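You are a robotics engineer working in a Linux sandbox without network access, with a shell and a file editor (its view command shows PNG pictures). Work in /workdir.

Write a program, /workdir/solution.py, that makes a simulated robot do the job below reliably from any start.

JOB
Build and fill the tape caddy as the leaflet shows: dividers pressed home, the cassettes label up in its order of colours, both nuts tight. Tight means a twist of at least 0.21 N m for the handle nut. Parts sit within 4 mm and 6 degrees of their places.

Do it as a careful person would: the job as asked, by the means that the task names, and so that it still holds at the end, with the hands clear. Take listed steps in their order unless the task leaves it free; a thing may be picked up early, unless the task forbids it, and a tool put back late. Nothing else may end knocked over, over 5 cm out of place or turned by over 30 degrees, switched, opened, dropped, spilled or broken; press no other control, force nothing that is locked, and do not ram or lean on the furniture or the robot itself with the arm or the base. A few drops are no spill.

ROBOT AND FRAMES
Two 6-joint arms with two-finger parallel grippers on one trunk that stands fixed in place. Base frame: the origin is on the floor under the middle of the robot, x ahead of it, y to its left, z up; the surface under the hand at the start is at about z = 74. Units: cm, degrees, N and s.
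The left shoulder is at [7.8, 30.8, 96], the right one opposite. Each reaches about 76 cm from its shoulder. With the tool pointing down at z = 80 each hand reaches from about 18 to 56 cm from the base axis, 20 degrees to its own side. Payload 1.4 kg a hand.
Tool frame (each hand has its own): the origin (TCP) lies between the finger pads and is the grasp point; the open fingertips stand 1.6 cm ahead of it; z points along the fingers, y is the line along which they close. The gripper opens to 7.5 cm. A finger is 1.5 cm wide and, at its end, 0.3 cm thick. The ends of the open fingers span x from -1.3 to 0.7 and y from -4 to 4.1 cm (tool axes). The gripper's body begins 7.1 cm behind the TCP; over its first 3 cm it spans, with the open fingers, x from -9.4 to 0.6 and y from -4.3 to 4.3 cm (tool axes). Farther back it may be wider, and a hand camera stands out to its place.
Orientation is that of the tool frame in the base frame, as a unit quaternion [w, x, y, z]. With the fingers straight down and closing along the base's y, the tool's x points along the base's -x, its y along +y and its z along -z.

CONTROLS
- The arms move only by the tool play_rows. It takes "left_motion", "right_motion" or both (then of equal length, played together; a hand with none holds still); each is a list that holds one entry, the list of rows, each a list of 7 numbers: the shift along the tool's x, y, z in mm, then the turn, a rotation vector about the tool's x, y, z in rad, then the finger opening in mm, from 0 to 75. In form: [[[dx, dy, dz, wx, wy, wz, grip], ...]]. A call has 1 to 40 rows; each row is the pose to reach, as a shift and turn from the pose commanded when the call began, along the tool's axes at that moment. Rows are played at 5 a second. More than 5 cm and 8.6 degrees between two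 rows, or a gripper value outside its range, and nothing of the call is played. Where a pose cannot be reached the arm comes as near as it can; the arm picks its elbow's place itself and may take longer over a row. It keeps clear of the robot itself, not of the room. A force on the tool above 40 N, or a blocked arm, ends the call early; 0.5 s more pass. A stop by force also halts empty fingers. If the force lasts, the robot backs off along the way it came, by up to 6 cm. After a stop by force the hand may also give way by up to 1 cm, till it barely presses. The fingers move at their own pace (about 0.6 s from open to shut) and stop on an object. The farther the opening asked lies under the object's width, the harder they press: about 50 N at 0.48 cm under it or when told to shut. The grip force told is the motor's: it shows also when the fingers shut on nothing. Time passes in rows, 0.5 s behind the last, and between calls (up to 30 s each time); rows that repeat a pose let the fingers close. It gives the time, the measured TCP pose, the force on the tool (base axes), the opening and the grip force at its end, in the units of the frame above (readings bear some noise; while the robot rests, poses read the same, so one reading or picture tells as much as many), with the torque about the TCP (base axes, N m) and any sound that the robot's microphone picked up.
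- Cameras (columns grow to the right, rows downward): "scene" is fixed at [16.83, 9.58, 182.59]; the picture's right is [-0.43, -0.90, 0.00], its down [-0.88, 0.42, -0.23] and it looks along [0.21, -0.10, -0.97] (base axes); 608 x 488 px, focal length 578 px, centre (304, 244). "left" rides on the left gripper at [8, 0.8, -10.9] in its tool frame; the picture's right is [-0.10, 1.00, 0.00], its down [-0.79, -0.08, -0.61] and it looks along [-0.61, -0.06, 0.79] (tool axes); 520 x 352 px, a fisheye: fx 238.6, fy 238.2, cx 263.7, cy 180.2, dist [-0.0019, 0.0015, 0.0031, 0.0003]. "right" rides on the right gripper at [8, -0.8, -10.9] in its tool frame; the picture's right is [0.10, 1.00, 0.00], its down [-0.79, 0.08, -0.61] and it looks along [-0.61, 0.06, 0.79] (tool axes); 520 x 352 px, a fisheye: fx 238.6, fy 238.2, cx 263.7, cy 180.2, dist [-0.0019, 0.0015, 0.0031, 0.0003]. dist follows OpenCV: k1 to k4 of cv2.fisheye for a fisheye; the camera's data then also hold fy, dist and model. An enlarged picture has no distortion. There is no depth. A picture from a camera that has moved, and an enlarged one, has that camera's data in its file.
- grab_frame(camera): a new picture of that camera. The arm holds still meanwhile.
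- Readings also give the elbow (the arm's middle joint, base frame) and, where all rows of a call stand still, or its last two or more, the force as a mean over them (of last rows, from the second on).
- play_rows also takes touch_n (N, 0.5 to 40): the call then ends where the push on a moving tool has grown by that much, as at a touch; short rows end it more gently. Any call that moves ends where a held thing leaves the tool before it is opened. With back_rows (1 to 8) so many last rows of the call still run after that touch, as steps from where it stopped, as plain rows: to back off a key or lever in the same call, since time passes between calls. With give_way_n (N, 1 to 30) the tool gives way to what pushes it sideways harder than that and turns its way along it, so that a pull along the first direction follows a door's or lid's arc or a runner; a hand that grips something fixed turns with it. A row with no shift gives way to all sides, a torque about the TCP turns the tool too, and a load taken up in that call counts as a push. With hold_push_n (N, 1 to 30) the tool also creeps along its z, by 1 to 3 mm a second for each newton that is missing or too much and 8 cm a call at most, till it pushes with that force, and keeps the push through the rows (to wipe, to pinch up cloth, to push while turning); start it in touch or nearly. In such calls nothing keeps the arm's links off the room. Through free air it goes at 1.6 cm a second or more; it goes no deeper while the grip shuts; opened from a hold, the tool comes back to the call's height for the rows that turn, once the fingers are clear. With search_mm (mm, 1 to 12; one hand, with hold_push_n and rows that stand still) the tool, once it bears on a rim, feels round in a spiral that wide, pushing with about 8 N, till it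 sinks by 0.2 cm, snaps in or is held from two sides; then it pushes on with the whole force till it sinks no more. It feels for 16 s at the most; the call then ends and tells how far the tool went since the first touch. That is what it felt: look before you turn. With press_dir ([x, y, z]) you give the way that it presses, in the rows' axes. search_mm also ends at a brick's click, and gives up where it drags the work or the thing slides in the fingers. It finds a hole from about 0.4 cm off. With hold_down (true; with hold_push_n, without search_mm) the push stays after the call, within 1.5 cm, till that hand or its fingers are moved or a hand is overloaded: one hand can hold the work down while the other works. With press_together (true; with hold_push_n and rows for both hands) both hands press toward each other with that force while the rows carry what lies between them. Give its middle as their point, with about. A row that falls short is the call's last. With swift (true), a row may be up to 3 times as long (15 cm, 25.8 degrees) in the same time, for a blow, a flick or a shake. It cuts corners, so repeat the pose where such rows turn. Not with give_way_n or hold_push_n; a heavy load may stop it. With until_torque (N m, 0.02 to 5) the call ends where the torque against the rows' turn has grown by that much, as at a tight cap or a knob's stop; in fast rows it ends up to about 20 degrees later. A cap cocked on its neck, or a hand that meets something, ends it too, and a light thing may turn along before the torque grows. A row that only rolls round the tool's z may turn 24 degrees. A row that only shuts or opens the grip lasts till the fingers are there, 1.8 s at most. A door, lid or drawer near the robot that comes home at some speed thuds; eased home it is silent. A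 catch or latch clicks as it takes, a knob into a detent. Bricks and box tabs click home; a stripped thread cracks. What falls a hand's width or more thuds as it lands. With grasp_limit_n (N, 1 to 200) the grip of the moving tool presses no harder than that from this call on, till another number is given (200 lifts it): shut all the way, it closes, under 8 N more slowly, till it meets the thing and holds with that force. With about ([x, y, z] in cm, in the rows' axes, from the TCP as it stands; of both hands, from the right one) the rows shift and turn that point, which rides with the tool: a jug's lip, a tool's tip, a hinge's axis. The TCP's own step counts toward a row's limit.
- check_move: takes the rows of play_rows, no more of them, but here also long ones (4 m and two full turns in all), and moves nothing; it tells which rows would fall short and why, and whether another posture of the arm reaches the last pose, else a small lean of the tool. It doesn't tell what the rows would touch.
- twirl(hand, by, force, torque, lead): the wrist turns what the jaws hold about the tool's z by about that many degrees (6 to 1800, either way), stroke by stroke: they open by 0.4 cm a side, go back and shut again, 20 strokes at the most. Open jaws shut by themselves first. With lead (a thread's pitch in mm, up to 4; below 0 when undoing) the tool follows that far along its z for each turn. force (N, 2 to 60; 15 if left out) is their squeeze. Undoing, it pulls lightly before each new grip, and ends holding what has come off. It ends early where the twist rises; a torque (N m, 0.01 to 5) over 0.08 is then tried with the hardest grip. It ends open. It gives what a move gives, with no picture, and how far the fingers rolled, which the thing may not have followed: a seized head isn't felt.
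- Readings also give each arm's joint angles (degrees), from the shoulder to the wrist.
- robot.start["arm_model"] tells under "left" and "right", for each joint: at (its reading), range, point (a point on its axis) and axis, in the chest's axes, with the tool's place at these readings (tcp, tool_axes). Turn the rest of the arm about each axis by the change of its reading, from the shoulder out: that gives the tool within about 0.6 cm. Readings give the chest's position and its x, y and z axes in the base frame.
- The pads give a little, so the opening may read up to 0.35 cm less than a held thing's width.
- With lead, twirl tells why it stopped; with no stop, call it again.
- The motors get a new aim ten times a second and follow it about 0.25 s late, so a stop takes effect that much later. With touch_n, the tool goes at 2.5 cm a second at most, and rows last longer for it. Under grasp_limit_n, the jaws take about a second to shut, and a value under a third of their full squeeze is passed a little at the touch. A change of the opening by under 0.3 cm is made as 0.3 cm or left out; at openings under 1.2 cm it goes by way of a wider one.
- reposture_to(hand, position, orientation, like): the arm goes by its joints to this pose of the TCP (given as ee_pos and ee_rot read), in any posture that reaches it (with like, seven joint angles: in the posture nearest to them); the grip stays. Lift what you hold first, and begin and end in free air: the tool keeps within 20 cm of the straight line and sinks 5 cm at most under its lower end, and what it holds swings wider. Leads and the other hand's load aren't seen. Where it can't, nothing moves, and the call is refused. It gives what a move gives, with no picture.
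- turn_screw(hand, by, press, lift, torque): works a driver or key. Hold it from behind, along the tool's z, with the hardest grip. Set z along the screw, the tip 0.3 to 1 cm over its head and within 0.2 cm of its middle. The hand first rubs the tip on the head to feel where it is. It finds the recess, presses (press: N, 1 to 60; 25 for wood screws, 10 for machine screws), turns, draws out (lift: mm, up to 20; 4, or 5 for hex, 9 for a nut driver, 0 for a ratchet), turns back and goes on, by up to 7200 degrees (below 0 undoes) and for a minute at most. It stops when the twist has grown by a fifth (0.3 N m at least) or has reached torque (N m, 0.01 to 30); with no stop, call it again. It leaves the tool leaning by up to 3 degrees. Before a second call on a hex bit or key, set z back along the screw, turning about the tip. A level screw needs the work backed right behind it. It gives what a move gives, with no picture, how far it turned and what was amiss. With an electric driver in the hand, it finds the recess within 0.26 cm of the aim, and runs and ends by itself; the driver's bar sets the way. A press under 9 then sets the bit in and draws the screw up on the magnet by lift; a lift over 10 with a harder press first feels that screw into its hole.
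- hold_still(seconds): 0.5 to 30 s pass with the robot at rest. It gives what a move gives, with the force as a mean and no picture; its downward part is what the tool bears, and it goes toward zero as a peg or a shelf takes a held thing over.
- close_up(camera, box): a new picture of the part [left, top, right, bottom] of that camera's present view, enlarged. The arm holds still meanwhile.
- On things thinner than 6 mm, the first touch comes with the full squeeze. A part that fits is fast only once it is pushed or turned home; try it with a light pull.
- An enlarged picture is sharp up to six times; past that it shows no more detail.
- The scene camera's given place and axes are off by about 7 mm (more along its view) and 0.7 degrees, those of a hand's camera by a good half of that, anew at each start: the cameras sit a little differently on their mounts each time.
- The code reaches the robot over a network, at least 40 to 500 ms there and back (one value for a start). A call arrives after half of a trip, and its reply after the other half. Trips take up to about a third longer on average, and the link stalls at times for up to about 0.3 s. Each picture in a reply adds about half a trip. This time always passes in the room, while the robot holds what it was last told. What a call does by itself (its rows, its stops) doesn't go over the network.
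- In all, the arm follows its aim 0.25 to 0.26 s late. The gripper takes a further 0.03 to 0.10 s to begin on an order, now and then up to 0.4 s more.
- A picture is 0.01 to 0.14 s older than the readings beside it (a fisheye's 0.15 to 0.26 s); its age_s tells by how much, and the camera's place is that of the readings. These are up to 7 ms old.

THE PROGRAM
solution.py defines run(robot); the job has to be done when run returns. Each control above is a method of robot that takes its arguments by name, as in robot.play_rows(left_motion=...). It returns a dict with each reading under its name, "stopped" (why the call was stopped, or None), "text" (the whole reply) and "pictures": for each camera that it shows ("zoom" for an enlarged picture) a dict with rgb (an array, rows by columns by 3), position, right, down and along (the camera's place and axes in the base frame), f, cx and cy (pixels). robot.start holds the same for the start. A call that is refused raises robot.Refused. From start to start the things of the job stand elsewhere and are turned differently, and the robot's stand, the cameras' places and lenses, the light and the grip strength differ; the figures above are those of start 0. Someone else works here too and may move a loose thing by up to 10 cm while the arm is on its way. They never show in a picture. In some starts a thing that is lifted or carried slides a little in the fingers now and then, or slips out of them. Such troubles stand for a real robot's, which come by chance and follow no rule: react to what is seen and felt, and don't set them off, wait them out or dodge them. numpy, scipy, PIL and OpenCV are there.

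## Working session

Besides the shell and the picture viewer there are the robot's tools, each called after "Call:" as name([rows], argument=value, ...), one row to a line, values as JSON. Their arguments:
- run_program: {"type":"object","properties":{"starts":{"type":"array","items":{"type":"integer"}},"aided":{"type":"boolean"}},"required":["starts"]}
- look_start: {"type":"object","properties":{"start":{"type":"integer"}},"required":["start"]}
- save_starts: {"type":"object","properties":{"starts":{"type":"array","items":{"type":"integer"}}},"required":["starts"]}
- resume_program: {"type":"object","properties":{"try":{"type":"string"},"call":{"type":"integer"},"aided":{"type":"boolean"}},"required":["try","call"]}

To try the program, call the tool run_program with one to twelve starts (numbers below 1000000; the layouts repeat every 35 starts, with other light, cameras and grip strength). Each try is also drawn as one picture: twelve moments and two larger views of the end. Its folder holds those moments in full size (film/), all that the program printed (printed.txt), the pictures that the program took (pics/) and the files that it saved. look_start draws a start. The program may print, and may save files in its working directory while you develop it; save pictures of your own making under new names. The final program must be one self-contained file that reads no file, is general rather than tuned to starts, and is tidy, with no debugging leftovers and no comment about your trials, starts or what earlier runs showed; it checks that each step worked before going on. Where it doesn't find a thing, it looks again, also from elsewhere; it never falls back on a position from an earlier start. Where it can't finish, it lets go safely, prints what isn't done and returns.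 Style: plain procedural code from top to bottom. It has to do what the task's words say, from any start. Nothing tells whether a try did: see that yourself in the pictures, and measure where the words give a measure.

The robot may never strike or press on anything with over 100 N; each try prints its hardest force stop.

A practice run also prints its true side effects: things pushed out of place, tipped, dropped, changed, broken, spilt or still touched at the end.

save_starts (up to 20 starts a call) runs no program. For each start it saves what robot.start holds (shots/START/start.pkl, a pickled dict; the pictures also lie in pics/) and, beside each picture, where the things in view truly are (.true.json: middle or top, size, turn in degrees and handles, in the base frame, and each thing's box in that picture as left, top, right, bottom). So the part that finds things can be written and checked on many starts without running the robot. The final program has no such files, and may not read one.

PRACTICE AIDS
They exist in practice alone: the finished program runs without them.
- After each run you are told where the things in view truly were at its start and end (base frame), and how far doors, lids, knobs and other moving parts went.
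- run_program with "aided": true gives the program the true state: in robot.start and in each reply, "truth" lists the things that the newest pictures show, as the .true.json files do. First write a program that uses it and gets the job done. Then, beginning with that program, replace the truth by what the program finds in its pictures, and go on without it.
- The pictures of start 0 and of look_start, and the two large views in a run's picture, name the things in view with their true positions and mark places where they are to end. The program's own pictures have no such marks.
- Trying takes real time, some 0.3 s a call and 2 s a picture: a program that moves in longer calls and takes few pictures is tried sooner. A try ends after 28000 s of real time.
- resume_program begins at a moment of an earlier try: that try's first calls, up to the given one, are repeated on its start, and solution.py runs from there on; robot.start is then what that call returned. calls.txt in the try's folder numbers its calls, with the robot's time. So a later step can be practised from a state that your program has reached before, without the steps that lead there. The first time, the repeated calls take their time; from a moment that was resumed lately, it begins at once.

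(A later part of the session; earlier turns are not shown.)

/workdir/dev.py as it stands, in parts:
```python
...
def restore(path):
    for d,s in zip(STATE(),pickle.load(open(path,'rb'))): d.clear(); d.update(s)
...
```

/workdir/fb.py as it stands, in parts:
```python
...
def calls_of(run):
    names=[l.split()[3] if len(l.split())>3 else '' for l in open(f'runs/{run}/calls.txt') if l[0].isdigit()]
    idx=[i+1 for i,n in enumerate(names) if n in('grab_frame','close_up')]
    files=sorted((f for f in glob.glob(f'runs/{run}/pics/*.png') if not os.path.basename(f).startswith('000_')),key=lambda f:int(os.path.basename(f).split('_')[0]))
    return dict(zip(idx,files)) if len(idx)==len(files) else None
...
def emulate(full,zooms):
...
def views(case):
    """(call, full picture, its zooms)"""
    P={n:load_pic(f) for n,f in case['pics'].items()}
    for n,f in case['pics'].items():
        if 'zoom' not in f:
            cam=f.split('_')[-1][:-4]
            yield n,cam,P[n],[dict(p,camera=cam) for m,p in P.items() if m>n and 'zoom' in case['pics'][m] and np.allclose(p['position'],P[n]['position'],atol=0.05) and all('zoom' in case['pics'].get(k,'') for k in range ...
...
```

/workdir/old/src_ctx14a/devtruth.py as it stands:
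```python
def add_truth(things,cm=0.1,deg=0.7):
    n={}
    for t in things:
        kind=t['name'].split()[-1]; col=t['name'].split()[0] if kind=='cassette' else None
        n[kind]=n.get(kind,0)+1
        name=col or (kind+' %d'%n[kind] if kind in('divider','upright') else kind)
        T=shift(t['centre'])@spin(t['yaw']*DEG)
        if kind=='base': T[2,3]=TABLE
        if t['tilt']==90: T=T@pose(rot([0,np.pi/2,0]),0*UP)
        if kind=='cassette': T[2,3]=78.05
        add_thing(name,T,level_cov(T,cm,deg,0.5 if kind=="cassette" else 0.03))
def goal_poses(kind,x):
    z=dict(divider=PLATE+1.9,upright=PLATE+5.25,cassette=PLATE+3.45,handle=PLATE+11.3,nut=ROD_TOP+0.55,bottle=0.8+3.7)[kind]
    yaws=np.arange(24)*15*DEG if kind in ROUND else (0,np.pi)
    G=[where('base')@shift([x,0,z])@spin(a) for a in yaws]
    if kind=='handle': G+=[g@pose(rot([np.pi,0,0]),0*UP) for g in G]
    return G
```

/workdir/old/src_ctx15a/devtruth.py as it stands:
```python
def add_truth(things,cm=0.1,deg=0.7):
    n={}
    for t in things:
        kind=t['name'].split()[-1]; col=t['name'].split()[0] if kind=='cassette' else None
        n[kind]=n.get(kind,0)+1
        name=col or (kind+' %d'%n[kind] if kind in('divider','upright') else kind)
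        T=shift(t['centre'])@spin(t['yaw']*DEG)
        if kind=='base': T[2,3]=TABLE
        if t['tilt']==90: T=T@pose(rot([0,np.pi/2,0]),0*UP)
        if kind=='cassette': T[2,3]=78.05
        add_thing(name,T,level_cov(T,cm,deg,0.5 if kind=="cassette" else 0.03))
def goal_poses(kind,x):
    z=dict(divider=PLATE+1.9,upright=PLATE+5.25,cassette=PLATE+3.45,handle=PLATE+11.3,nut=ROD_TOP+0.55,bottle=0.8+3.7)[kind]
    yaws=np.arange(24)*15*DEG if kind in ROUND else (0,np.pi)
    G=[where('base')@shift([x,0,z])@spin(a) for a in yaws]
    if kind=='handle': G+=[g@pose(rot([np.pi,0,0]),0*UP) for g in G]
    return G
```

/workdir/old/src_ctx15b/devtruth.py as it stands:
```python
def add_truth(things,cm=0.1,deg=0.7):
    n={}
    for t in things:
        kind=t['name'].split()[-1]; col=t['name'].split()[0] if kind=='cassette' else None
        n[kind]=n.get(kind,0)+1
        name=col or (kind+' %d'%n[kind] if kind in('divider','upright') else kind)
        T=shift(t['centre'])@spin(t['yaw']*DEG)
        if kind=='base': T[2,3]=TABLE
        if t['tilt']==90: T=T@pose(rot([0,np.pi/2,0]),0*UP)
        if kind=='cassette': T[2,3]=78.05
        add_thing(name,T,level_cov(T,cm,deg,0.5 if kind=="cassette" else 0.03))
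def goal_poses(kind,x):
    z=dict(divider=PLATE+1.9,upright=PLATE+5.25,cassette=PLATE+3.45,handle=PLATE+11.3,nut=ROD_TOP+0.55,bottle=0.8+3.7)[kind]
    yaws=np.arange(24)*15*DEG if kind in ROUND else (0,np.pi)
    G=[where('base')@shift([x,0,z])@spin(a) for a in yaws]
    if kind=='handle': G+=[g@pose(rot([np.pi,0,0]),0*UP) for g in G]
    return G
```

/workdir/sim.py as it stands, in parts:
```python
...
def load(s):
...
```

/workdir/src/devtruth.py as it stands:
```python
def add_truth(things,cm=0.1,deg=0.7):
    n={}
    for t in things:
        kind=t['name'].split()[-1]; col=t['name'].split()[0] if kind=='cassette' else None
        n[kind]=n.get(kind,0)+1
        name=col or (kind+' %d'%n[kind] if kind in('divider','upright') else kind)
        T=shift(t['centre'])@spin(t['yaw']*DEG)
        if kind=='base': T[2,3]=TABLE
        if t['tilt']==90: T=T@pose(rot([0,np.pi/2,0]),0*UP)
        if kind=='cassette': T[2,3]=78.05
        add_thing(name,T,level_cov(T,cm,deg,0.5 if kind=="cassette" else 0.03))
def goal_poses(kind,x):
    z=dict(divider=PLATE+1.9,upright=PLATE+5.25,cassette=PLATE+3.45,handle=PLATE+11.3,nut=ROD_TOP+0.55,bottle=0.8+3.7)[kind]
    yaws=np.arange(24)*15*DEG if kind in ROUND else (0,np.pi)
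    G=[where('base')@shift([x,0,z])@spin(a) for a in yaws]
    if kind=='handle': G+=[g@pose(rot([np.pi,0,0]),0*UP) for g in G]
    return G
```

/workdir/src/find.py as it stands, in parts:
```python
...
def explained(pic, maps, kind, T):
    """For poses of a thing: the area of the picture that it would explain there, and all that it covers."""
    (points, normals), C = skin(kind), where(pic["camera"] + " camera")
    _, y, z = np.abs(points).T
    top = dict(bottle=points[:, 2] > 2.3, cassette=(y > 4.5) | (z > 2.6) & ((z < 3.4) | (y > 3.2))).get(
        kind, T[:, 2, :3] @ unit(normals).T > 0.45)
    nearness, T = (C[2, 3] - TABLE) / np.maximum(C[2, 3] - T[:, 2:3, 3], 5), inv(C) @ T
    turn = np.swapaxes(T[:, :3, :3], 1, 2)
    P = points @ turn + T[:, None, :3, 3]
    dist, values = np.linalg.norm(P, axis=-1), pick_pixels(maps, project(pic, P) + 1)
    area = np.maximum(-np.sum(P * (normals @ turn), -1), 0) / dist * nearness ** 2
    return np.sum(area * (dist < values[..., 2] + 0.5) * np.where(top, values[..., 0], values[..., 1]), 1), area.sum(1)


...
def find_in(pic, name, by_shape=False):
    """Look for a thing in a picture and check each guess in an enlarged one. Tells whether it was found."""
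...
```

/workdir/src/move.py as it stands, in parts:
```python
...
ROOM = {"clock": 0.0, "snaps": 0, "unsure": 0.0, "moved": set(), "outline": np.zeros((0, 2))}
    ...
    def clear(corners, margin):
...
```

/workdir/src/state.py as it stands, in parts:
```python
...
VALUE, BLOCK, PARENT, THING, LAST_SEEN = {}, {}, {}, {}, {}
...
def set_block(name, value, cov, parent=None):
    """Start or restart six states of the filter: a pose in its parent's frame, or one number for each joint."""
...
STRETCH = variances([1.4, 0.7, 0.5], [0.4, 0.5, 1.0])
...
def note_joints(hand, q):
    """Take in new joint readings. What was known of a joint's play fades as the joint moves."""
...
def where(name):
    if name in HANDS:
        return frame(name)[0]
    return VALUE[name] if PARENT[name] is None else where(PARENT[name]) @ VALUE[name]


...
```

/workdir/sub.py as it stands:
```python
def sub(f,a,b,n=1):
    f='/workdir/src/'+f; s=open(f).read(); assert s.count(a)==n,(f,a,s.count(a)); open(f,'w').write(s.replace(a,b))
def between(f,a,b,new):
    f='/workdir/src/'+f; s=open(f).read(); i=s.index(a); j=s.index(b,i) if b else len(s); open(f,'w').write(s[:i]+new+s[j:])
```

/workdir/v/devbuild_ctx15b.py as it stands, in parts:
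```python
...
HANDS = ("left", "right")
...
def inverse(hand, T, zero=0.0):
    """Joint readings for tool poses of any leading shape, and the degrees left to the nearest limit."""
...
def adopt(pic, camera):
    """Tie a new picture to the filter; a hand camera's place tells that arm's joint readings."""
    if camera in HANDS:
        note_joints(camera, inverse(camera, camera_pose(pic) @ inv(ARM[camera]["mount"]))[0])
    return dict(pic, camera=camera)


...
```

View /workdir/v/m.jpg

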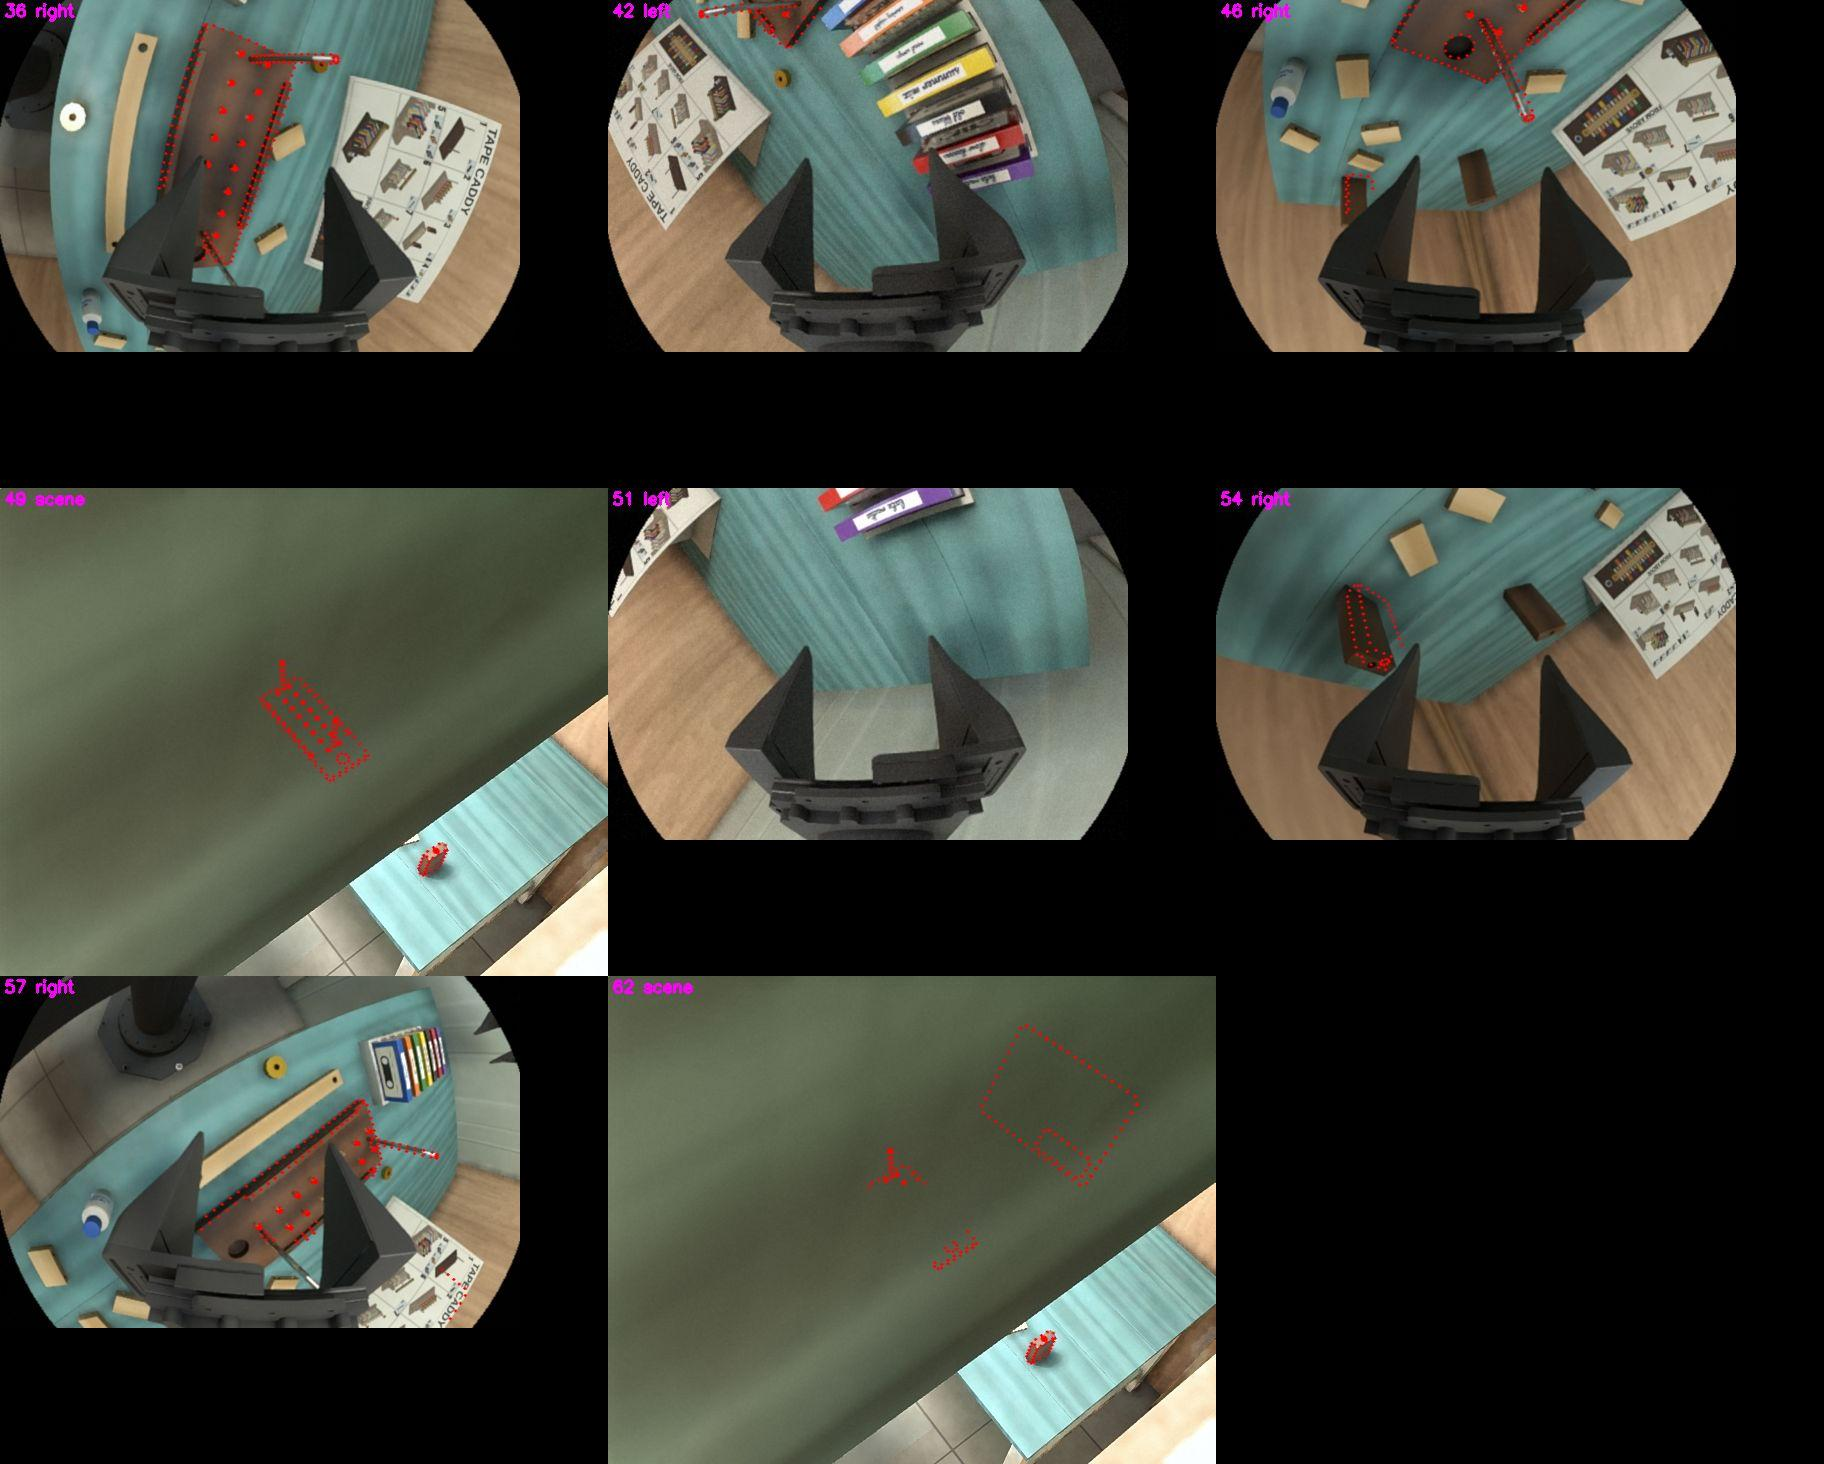

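```bash
cd /workdir && cat fb.py; cat > e.py <<'E'
from dev import *
import glob
seen={}
for r in sorted(glob.glob('runs/04[0-3]*')):
    st=sorted(glob.glob(r+'/state*.pkl'))
    restore(st[0]); L=int(r.split('start')[1])%35
    if 'leaflet' in THING and L not in seen:
        seen[L]=1; T=where('leaflet'); B=where('base')
        print(L,T[:3,3].round(1),np.degrees(np.arctan2(T[1,0],T[0,0])).round(0),'base',B[:2,3].round(1),ROOM['outline'].min(0).round(0),ROOM['outline'].max(0).round(0))
E
python e.py; tail -5 dev.py
```

```text
"""offline benchmark of the search for parts that slipped out, on the pictures of earlier tries"""
from dev import *
import dev, re, glob
def calls_of(run):
    names=[l.split()[3] if len(l.split())>3 else '' for l in open(f'runs/{run}/calls.txt') if l[0].isdigit()]
    idx=[i+1 for i,n in enumerate(names) if n in('grab_frame','close_up')]
    files=sorted((f for f in glob.glob(f'runs/{run}/pics/*.png') if not os.path.basename(f).startswith('000_')),key=lambda f:int(os.path.basename(f).split('_')[0]))
    return dict(zip(idx,files)) if len(idx)==len(files) else None
def cases():
    out=[]
    for run in sorted(os.listdir('runs')):
        if run[:3]<'034' or not os.path.exists(f'runs/{run}/rec.pkl'): continue
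        L=[(int(l[1:].split()[0]),l.split('] ',1)[1]) for l in open(f'runs/{run}/log.txt') if re.match(r'\[\d+ \d+s',l)]
        if L[0][0]>20: continue
        pics=calls_of(run)
        if pics is None: continue
        states=sorted(int(f[-8:-4]) for f in glob.glob(f'runs/{run}/state*.pkl'))
        held=None
        for k,(c,t) in enumerate(L):
            if t.startswith('gripped '): held=' '.join(t.split()[1:-2])
            if t.startswith(('put ','FITTED','DONE')): held=None
            if t.startswith('LOST ') and t[5:].strip()==held:
                name=held; held=None
                end=next((c2 for c2,t2 in L[k+1:] if t2.startswith(('PLAN '+name,'confirm %s True'%name,'FAILED'))),L[-1][0])
                st=max(s for s in states if s<=c)
                if any(t2.startswith(('RELOCATE base','DRAG')) for c2,t2 in L if st<c2<end): st=min(s for s in states if s>=c)
                out.append(dict(run=run,name=name,call=c,state=st,pics={n:f for n,f in pics.items() if c<n<=end}))
    return out
def prepare(case,call):
    restore(f"runs/{case['run']}/state{case['state']:04d}.pkl"); name=case['name']
    rec=pickle.load(open(f"runs/{case['run']}/rec.pkl",'rb'))
    for n in THING:
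        if n!='rack': THING[n]['shape']=part_shape(kind_of(n),n)
    last=[r for r in rec if r[0]<=case['call'] and r[8]>0.9 and r[0]>case['call']-12] ; hand=[r for r in rec if r[0]<=case["call"] and r[3]=='grip'][-1][1]; drop=[r for r in rec if r[0]<=case["call"] and r[1]==hand][-1]
    LAST_SEEN[name]=drop[5][:3,3]*[1,1,0]+TABLE*UP
    THING.pop(name,None); PARENT[name]=None
    for h in HANDS:
        ARM[h]['held']=None
        r=[r for r in rec if r[0]<=call and r[1]==h]
        if r: note_joints(h,inverse(h,r[-1][5])[0]); ARM[h]['gap']=r[-1][8]
def camera_of(pic):
    return min(('scene',)+HANDS,key=lambda c:np.linalg.norm(where(c+' camera')[:3,3]-pic['position']))
def emulate(full,zooms):
    def snap(camera,points=None,border=8):
        if points is None: return full
        h,w=full['rgb'].shape[:2]; P=apply(inv(where(camera+' camera')),points); uv=project(full,P[P[:,2]>1])
        low,high=np.clip(uv.min(0)-border,0,[w,h]),np.clip(uv.max(0)+border,0,[w,h])
        middle,half=(low+high)/2,np.maximum((high-low)/2,w/13)
        if not((high-low).min()>4 and half.max()<(150 if camera in HANDS else 280)): return dict(full)
        for z in zooms:
            if in_view(z,project(z,P),8).all() and np.ptp(project(z,P),axis=0).max()>60: return dict(z)
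        b=np.clip(np.r_[middle-half,middle+half],0,[w,h,w,h])
        d=rays(full,np.array([[b[0],middle[1]],[b[2],middle[1]],[middle[0],b[1]],[middle[0],b[3]]])); xy=d[:,:2]/np.maximum(d[:,2:],0.2)
        lo,hi=xy.min(0),xy.max(0); f=w/(hi-lo).max(); size=np.maximum(((hi-lo)*f).astype(int),16)
        z={k:v for k,v in full.items() if k in('position','right','down','along','camera')}
        z.update(f=f,cx=-lo[0]*f,cy=-lo[1]*f,rgb=np.zeros((size[1],size[0],3),np.uint8))
        z['rgb']=cv2.remap(full['rgb'],project(full,rays(z,pixel_grid(z,1))).astype(np.float32),None,cv2.INTER_CUBIC,borderMode=cv2.BORDER_REPLICATE)
        return z
    return snap
def views(case):
    """(call, full picture, its zooms)"""
    P={n:load_pic(f) for n,f in case['pics'].items()}
    for n,f in case['pics'].items():
        if 'zoom' not in f:
            cam=f.split('_')[-1][:-4]
            yield n,cam,P[n],[dict(p,camera=cam) for m,p in P.items() if m>n and 'zoom' in case['pics'][m] and np.allclose(p['position'],P[n]['position'],atol=0.05) and all('zoom' in case['pics'].get(k,'') for k in range(n+1,m))]
if __name__=='__main__':
    C=cases(); pickle.dump(C,open('v/cases.pkl','wb'))
    for i,c in enumerate(C): print(i,c['run'],c['name'],c['call'],c['state'],sum('zoom' not in f for f in c['pics'].values()))
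0 [70.7  4.3 87.7] -3.0 base [44.8 -1.3] [ 25. -66.] [97. 63.]
1 [ 81.3 -18.9  87.8] -3.0 base [57.4 -5.3] [ 35. -74.] [108.  62.]
2 [90.2  5.8 87.3] -7.0 base [63.2 16.1] [ 33. -67.] [107.  71.]
4 [79.9 -4.7 87.6] 0.0 base [53.5  0.1] [ 27. -66.] [100.  67.]
11 [86.8 20.2 87.3] 16.0 base [50.7 12.4] [ 31. -50.] [103.  80.]
13 [75.2  4.3 87.2] 5.0 base [49.6 -1.6] [ 29. -69.] [101.  65.]
14 [74.3  3.1 87.3] 2.0 base [47.4 -1.7] [ 19. -74.] [91. 62.]
15 [77.2  0.3 87.6] -7.0 base [48.7 -0.9] [ 30. -69.] [103.  67.]
16 [80.5  7.4 87.8] -11.0 base [49.5 -1.9] [ 27. -70.] [100.  67.]
17 [77.8 -8.  87.7] 6.0 base [49.3 -0.5] [ 28. -69.] [100.  66.]
18 [83.3  8.2 86.9] -0.0 base [50.5  9.8] [ 28. -58.] [101.  80.]
19 [79.9 -3.1 87.7] 5.0 base [48.9 -1. ] [ 30. -68.] [103.  57.]
3 [79.8 -1.2 87.6] -6.0 base [49.6 -2. ] [ 28. -69.] [98. 62.]
5 [ 82.2 -12.4  87.7] -3.0 base [54.  -0.4] [ 34. -67.] [107.  67.]
6 [76.1 -3.2 87.5] 2.0 base [47.7 -1. ] [ 28. -69.] [101.  67.]
7 [76.9 -8.4 87.3] 4.0 base [49.6  3. ] [ 29. -64.] [102.  72.]
8 [80.1  6.2 87.7] -13.0 base [55.2 -6.7] [ 29. -70.] [102.  66.]
9 [74.8  0.4 87.4] -0.0 base [46.  -0.8] [ 24. -70.] [97. 67.]
10 [ 77.  -13.5  87.4] -6.0 base [54.   4.9] [ 22. -68.] [96. 68.]
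12 [80.8  8.  87.4] -8.0 base [51.4  8.7] [ 26. -63.] [100.  74.]
20 [89.   6.5 87.1] -13.0 base [61.6 -1.6] [ 33. -74.] [110.  67.]
21 [73.2 17.5 87.6] 4.0 base [47.1  4.8] [ 27. -61.] [100.  73.]
22 [73.1  7.5 87.1] -2.0 base [45.9  7.4] [ 24. -60.] [99. 77.]
23 [87.6  2.1 87.2] -8.0 base [54.3  3.9] [ 32. -64.] [105.  73.]
24 [76.8  7.1 87.6] 0.0 base [45.3 -0.7] [ 23. -68.] [95. 68.]
25 [86.4 -4.1 87.3] 4.0 base [63.4  2.7] [ 33. -64.] [104.  69.]
26 [98.8 -5.7 87.2] 11.0 base [49.2 -6.3] [ 27. -75.] [101.  62.]
27 [83.5 -6.1 87.5] -1.0 base [49.8 -5.9] [ 28. -73.] [101.  62.]
28 [85.7 -8.9 87.3] 0.0 base [51.4 -6.7] [ 31. -75.] [102.  58.]
29 [83.5 -6.8 87.2] -4.0 base [51.8 -6.3] [ 29. -74.] [102.  63.]
30 [82.6 -7.4 87.4] 10.0 base [50.4  0.9] [ 27. -64.] [101.  72.]
31 [ 71.7 -12.8  87.3] 8.0 base [51.1 -1. ] [ 19. -69.] [91. 68.]
STATE=lambda:(VALUE,BLOCK,PARENT,THING,FILTER,ARM,ROOM,LAST_SEEN)
def restore(path):
    for d,s in zip(STATE(),pickle.load(open(path,'rb'))): d.clear(); d.update(s)
def load_pic(path):
    j=json.load(open(path[:-4]+'.json')); j['rgb']=cv2.imread(path)[...,::-1].copy(); return j
```

```bash
cd /workdir && cat > fb9.py <<'E'
from fb import *
part=int(sys.argv[1]); name=sys.argv[2]; LOG=[]; dev.log=lambda *w:LOG.append(w)
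runs=[r for r in sorted(os.listdir('runs')) if r[:3] in('042','043') and r!='043_start26']
tot=np.zeros(3,int)
for run in runs[part::2]:
    pics=calls_of(run); st=sorted(glob.glob(f'runs/{run}/state*.pkl'))[0]; restore(st)
    ref=where(name)
    case=dict(pics={n:f for n,f in pics.items() if n<int(st[-8:-4])})
    rec=pickle.load(open(f"runs/{run}/rec.pkl",'rb')); out=[]
    for n,cam,pic,zooms in views(case):
        if cam=='scene' and out: continue
        restore(st)
        for h in HANDS:
            r=[r for r in rec if r[0]<=n and r[1]==h]
            if r: note_joints(h,inverse(h,r[-1][5])[0])
        for m in list(THING):
            if m not in('base','leaflet') or m==name: del THING[m]
        full=adopt(pic,cam); dev.snapshot=emulate(full,[]); dev.keep=lambda *a:None; LOG.clear()
        if find_in(full,name):
            e=np.linalg.norm((where(name)-ref)[:3,3]); m=[l for l in LOG if l[0]=='marks'][-1][2].max()
            out.append('%s%.1f(%.2f)%s'%(cam[0],e,m,'!' if e>2 else '')); tot[int(e>2)]+=1
        else: out.append(cam[0]+'-'); tot[2]+=1
    print(run,*out,flush=True)
print(tot)
E
cat >> dev.py <<'E'
_restore=restore
def restore(path):
    _restore(path)
    for h in HANDS:
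        if h+' stretch' not in VALUE: set_block(h+' stretch',np.zeros(6),STRETCH)
E
export OMP_NUM_THREADS=1 OPENBLAS_NUM_THREADS=1
(python fb9.py 0 leaflet > v/a0.txt & python fb9.py 1 leaflet > v/a1.txt; wait); tail -n1 v/a0.txt v/a1.txt
cat > e.py <<'E'
from sub import *
sub('find.py','''    area = np.maximum(-np.sum(P * (normals @ turn), -1), 0) / dist * nearness ** 2
''','''    nearness = 60 / dist if kind == "leaflet" else nearness
    area = np.maximum(-np.sum(P * (normals @ turn), -1), 0) / dist * nearness ** 2
''')
E
python e.py; (python fb9.py 0 leaflet > v/a0.txt & python fb9.py 1 leaflet > v/a1.txt; wait); cat v/a0.txt v/a1.txt
```

```text
==> v/a0.txt <==
[ 27   1 127]

==> v/a1.txt <==
[30  3 99]
042_start114 s0.2(0.63) l0.4(0.78) l9.2(0.56)! l- l- l0.3(1.00) r0.3(0.99) r0.5(0.91) r- r0.6(0.96) r-
042_start120 s0.5(0.53) l0.6(1.00) l0.5(0.93) l- l0.5(0.93) l11.4(0.56)! r0.8(0.88) r0.6(0.95) r0.5(0.90) r0.6(0.86) r-
042_start122 s0.2(0.67) l0.5(0.74) l11.0(0.64)! l0.3(0.91) l- l- r0.3(0.96) r0.6(0.96) r- r0.5(1.00) r- r- l0.3(0.98) r-
042_start124 s0.5(0.73) l0.8(0.67) l- l- l- l- r0.4(0.63) r- r- r0.7(0.62) r0.4(0.77)
042_start141 s0.6(0.65) l0.8(0.95) l0.6(0.92) l0.5(0.90) l0.7(0.78) l0.7(0.93) r1.7(0.85) r- r0.7(0.58) r- r- r10.6(0.56)! l- r0.5(1.00) l- r0.6(0.89) r- l1.1(1.00) r-
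042_start143 s0.5(0.70) l0.7(0.82) l5.2(0.54)! l0.3(0.96) l- l0.4(0.96) r0.6(0.54) r14.6(0.65)! r0.6(0.93) r0.3(0.96) r0.4(0.79)
043_start20 s0.1(0.64) l0.4(0.97) l- l0.7(0.71) l0.1(0.67) l- r0.2(0.67) r0.3(0.79) r18.0(0.60)! r2.1(0.81)! r0.8(0.80) r0.9(0.78)
043_start22 s- l1.3(0.95) l1.0(0.98) l0.3(0.91) l0.7(0.82) l0.8(0.91) r0.5(0.80) r- r0.6(1.00) r1.1(0.95) r0.6(1.00) r0.2(0.93) l6.8(0.62)! r- l1.0(0.92) r0.9(1.00)
043_start24 s0.6(0.68) l- l- l- l- l- r0.5(0.92) r0.5(0.70) r0.5(0.90) r- r0.6(0.84)
043_start27 s0.4(0.68) l- l0.6(0.89) l- l0.6(0.92) l0.6(0.89) r1.1(0.92) r0.4(0.80) r- r- r0.3(0.79)
043_start29 s0.0(0.73) l1.1(0.97) l9.3(0.62)! l- l- l0.7(0.95) r0.9(0.81) r0.4(0.62) r0.3(0.95) r- r40.6(0.57)!
043_start31 s0.2(0.73) l0.9(0.79) l0.4(0.67) l0.7(0.86) l0.5(0.63) l0.3(0.89) r0.4(0.82) r0.4(1.00) r- r- r- r0.3(0.86) l1.0(0.56) r0.5(0.91) l- r- r0.5(1.00)
[95 11 49]
042_start115 s0.2(0.73) l1.0(0.98) l0.7(0.90) l0.6(0.88) l7.5(0.55)! l- r- r0.6(0.75) r- r- r0.5(0.98) r0.4(0.98) l0.2(0.95) r- l0.7(0.87) r- r- l5.8(0.71)! r0.3(0.93)
042_start121 s0.0(0.74) l0.2(0.63) l0.3(0.82) l1.8(0.60) l0.8(0.94) l- r- r0.4(0.69) r- r- r0.6(0.88) r0.6(0.87)
042_start123 s0.4(0.69) l0.6(0.82) l0.7(0.95) l0.4(0.94) l0.6(0.97) l- r- r0.8(0.89) r- r- r-
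042_start140 s- l- l1.2(0.67) l- l- l0.5(0.79) r0.5(0.90) r0.7(0.92) r- r- r-
042_start142 s0.1(0.60) l1.1(0.97) l0.5(0.93) l0.7(0.70) l- l0.4(0.79) r0.3(0.88) r- r0.5(0.85) r0.5(0.90) r-
042_start144 s0.1(0.70) l0.7(0.97) l0.7(0.93) l- l- l0.1(0.79) r0.7(0.79) r0.5(0.80) r- r14.8(0.58)! r0.7(0.73) r0.3(0.62)
043_start21 s0.6(0.79) l- l0.5(0.98) l0.6(0.77) l- l0.4(0.78) r0.4(0.83) r0.6(0.87) r- r0.6(0.99) r5.8(0.70)!
043_start23 s0.1(0.74) l0.8(0.97) l- l- l0.8(1.00) l0.6(0.90) r1.0(0.81) r0.8(0.88) r- r- r-
043_start25 s0.1(0.71) l0.9(0.86) l0.6(0.91) l0.4(0.80) l22.1(0.70)! l- r0.5(0.97) r- r- r0.8(0.87) r0.3(0.90)
043_start28 s0.3(0.77) l0.8(0.75) l0.8(0.72) l0.6(0.86) l- l0.9(0.65) r0.3(0.54) r0.5(0.74) r- r- r0.6(0.73)
043_start30 s0.2(0.62) l0.9(0.81) l1.2(0.70) l- l0.5(0.84) l- r- r0.6(0.86) r0.3(0.71) r- r0.5(0.77) r0.6(0.82)
[80  5 47]
```

```bash
cd /workdir && wc -l src/*.py && cat src/survey.py
```

```text
   241 src/act.py
    54 src/cam.py
    58 src/coll.py
    40 src/devcal.py
    12 src/devcal_fn.py
    26 src/devjob.py
    39 src/devmove.py
    48 src/devrun.py
    17 src/devtruth.py
    94 src/drag.py
    67 src/exp0.py
    41 src/exp1.py
    32 src/exp10.py
    18 src/exp11.py
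     9 src/exp12.py
    23 src/exp13.py
    14 src/exp14.py
     1 src/exp15.py
     7 src/exp16.py
     8 src/exp17.py
     5 src/exp18.py
    19 src/exp19.py
    31 src/exp2.py
    25 src/exp3.py
    18 src/exp4.py
     5 src/exp5.py
     8 src/exp6.py
    15 src/exp7.py
    17 src/exp8.py
    35 src/exp9.py
   306 src/find.py
   265 src/fit.py
    38 src/goal.py
   203 src/job.py
   166 src/kin.py
   313 src/look.py
   335 src/move.py
   150 src/parts.py
   215 src/plan.py
    97 src/screw.py
   110 src/shapes.py
   172 src/state.py
   209 src/survey.py
   130 src/track.py
  3736 total


# ---------------------------------------------------------------- the survey

DIVIDERS = ["divider %d" % k for k in range(1, 7)]
UPRIGHTS, NUTS = ["upright 1", "upright 2"], ["nut 1", "nut 2"]
LOOSE = ["leaflet", "base", "rack", "handle", "bottle"] + UPRIGHTS + DIVIDERS + NUTS


def find_missing(camera, names, by_shape=False):
    """Look for those of the things whose place is unknown."""
    if any(name not in THING for name in names):
        pic, failed = snapshot(camera), set()
        for name in names if map_table(pic) else []:
            if name not in THING and name.split()[0] not in failed and not find_in(pic, name, by_shape):
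                failed.add(name.split()[0])
        keep(pic, list(THING))


def step_aside(hand):
    """Swing an arm to where it hides least of the table from the scene camera."""
    x, y = np.meshgrid(np.arange(27, 70, 3.0), np.arange(-50, 52, 3.0))
    P = np.column_stack([x.ravel(), y.ravel(), np.full(x.size, TABLE + 1)])
    eye, now = where("scene camera")[:3, 3], ARM[hand]["joints"]
    q = np.radians(RANDOM.uniform([-125, -35, 85, 60, 90, 0], [-20, 15, 130, 80, 90, 0], (60, 6)))
    swing_out = PARK + np.multiply.outer(np.linspace(0.1, 1, 10), q - PARK)
    q = q[(posture_gap(hand, swing_out, obstacles()).min(0) > 2.5) & (tool_at(hand, q)[:, 2, 2] < -0.8)]
    cost = travel(now, q) / 3000
    for k, posture in enumerate(q):
        ARM[hand]["joints"] = posture
        cost[k] += np.mean(cast(eye, unit(P - eye), arm_solids(hand))[1] >= 0)
    ARM[hand]["joints"] = now
    return any(go(hand, posture) for posture in q[np.argsort(cost)[:3]])


def nearer_hand(point):
    return HANDS[int(point[1] < 0)]


def unlike(sights):
    """A cost for lines of sight that are near earlier ones."""
    return lambda sight: sum(3 * np.exp(-np.sum((sight - earlier) ** 2, 1) / 0.3) for earlier in sights)


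def sight_line(hand, point):
    return unit(point - where(hand + " camera")[:3, 3])


def view_from_above(hand, point, sights):
    patch = point + np.array([(x, y, 0) for x in (-7, 0, 7) for y in (-7, 0, 7)])
    there = take_view(hand, patch, (26, 36), liking=unlike(sights), hidden=list(THING), slopes=(40, 88))
    sights.append(sight_line(hand, point))
    return there


def confirm(name, camera):
    """Look at a part that was just found from another side too, and drop the find if it doesn't hold."""
    sights = [sight_line(camera, where(name)[:3, 3])]
    for hand in sorted(HANDS, key=lambda hand: hand != nearer_hand(where(name)[:3, 3])):
        if not ARM[hand]["held"] and take_view(hand, corners_of(name), (20, 32), liking=unlike(sights), hidden=[name]):
            verdict = look(hand, [name], border=40, ends=True)[name]
            log("confirm", name, verdict)
            if verdict is False:
                del THING[name]
            elif name in COLOURS and np.linalg.norm(relative("rack", name)[0][:3, 3] - RACK_SLOTS, axis=1).min() < 0.8:
                attach(name, "rack")
            if verdict is not None:
                break


def search(names):
    """Look for things with every camera, from more and more places; for a lost part, first where it was last
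    seen. Tells whether all were found."""
    before, near, sights = ROOM["unsure"], LAST_SEEN.get(names[0]), []
    ROOM["unsure"] = max(before, 11.0)
    spots = [np.array([x, y, TABLE]) for x in (58, 34) for y in (0, 25, -25, 45, -45)]
    if near is None:
        spots = [None] + spots[:3] + [None] + spots[3:] + [None] + spots[::-1]
    else:
        spots.sort(key=lambda spot: np.linalg.norm(spot - near))
        spots = [near, near, None] * 2 + spots + [near] * 3
    for k, spot in enumerate(spots):
        if all(name in THING for name in names):
            break
        if spot is None:
            camera = "scene"
            for hand in HANDS * (k > 2):
                step_aside(hand)
        else:
            camera = nearer_hand(spot) if k % 2 == 0 or abs(spot[1]) > 15 else other(nearer_hand(spot))
            camera = other(camera) if ARM[camera]["held"] else camera
            if not view_from_above(camera, spot, sights if spot is near else []):
                continue
        missing, by_shape = [name for name in names if name not in THING], k > 4 and k % 3 != 1
        find_missing(camera, missing, by_shape)
        for name in missing:
            if name in THING and (by_shape or near is not None):
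                confirm(name, camera)
    ROOM["unsure"] = before
    return all(name in THING for name in names)


def relocate(name):
    """Find the base or the rack, with all that rides on it, wherever it was pushed to."""
    old, extra, sights, ROOM["unsure"] = VALUE[name], slack(name, 2.0, 8), [], 17.0
    steps = [(shift([x, y, 0]), a * DEG) for x in range(-8, 9, 4) for y in range(-8, 9, 4) for a in (-20, 0, 20)]
    for k, camera in enumerate(("scene", "scene") + HANDS * 2):
        for hand in HANDS * (k == 1):
            step_aside(hand)
        if camera in HANDS and not view_from_above(camera, old[:3, 3] * [1, 1, 0] + TABLE * UP, sights):
            continue
        pic, fits = snapshot(camera, corners_of(name), 200 if camera in HANDS else 65), []
        for step, angle in steps:
            VALUE[name] = step @ about(old[:3, 3], angle) @ old
            fits.append((fit_thing(pic, name, extra), VALUE[name]))
        marks = [fit["share"] * min(fit["count"] / 60, 1) for fit, _ in fits]
        log("RELOCATE", name, camera, np.sort(marks)[::-1][:12])
        if max(marks) > 0.62:
            fit, VALUE[name] = fits[np.argmax(marks)]
            loosen(name, extra)
            believe(fit)
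            keep(pic, [name])
            ROOM["unsure"] = 0.0
            ROOM["moved"].discard(name)
            THING[name]["in sight"] = camera == "scene"
            return
        VALUE[name] = old
    raise LookupError("the %s is nowhere to be seen" % name)


def calibrate(hand):
    """Learn an arm's true geometry by looking at the base from several sides."""
    pics, sights, good = [], [], 0
    for _ in range(9):
        if good == 5 or not take_view(hand, corners_of("base"), (32, 42) if good < 2 else (24, 36),
                                      liking=unlike(sights), hidden=["base"]):
            continue
        sights.append(sight_line(hand, where("base")[:3, 3]))
        pics.append(snapshot(hand))
        fit = fit_thing(pics[-1], "base")
        if fit["share"] < 0.6:
            wider = [fit_thing(pics[-1], "base", variances(cm, 2 * cm)) for cm in (1.0, 2.5)]
            fit = max(fit, *wider, key=lambda f: f["share"])
        log("calibrate", hand, fit["share"], fit["count"], fit["surprise"], fit["change"] * [1, 1, 1, 57, 57, 57])
        if fit["share"] > 0.5:
            believe(fit)
            good += 1
        keep(pics[-1], ["base"])
    return bool(pics) and calibrate_mount(hand, pics) and good >= 3


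def read_colours(pic, spots, hidden):
    """The colours at seven groups of points, each colour once, or None if the picture leaves doubt."""
    P = apply(inv(where(pic["camera"] + " camera")), spots)
    uv, dist = project(pic, P), np.linalg.norm(P, axis=-1)
    depth = cast(0 * UP, unit(P).reshape(-1, 3), surroundings(pic, [hidden]))[0].reshape(dist.shape)
    seen, tone = in_view(pic, uv, 3) & (depth > dist - 0.5), pick_pixels(tones(pic), uv)
    if seen.sum(1).min() < 3:
        return None
    distance = np.array([[np.median(np.linalg.norm((t[s] - TONE[c][0]) / TONE[c][1] * [1, 1, 0.5], axis=1))
                          for c in COLOURS] for t, s in zip(tone, seen)])
    order = linear_sum_assignment(distance)[1]
    log("colours", hidden, [COLOURS[k] for k in order], distance[range(7), order], np.sort(distance)[:, 1])
    sure = (distance.argmin(1) == order).all() and distance[range(7), order].max() < 2.5
    return [COLOURS[k] for k in order] if sure else None


def colours_on(name, spots):
    """Read a row of colours on a thing, with the scene camera or else from nearer."""
    for camera in ("scene", "left", "right", "left", "right", "left"):
        flat = apply(where(name), spots.reshape(-1, 3))
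        if camera in HANDS and not take_view(camera, flat[::5], (22, 42), hidden=[name],
                                             slopes=(20, 60) if name == "leaflet" else (55, 88)):
            continue
        pic = snapshot(camera, flat, 25)
        verdict = track(pic, name)
        found = verdict and read_colours(pic, apply(where(name), spots), name)
        keep(pic, [name])
        if found:
            return found
        if verdict is False:
            with suppress(LookupError):
                relocate(name)
    return None


def survey():
    """Find all things, calibrate both arms and read the colours. Gives the leaflet's order, or None."""
    ROOM.update(lens=LINK["robot"].start["pictures"]["scene"], unsure=11.0)
    map_table(adopt(ROOM["lens"], "scene"))
    for hand in HANDS:
        step_aside(hand)
    find_missing("scene", LOOSE)
    outline = ROOM["outline"]
    if not search(["base"]) or not all(calibrate(hand) or calibrate(hand) for hand in HANDS):
        return None
    ROOM["outline"] = outline  # What the hand cameras added before their calibration is too rough to keep.
    if not search(["leaflet"]):
        return None
    search(LOOSE)
    patch = np.array([(x, side * y, 0) for x in (-0.3, 0, 0.3) for y in (3.8, 4.3, 4.8) for side in (-1, 1)])
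    drawn = np.array([[x, 0, 0] + patch for x in SEATS_AT["cassette"]])
    order = colours_on("leaflet", PANEL + 0.518 * drawn[..., [2, 0, 1]] * [1, -1, 1])
    racked = "rack" in THING and colours_on("rack", np.array([slot + 3.45 * UP + patch for slot in RACK_SLOTS]))
    for colour, slot in zip(racked or (), RACK_SLOTS):
        add_thing(colour, shift(slot), variances([0.1, 0.15, 0.03], [0.1, 1.0, 0.7]), "rack")
        THING[colour]["oriented"], THING["rack"]["shape"] = 0.7, THING["rack"]["shape"][:1]
    ROOM["unsure"] = 0.0
    return order if racked else None
```

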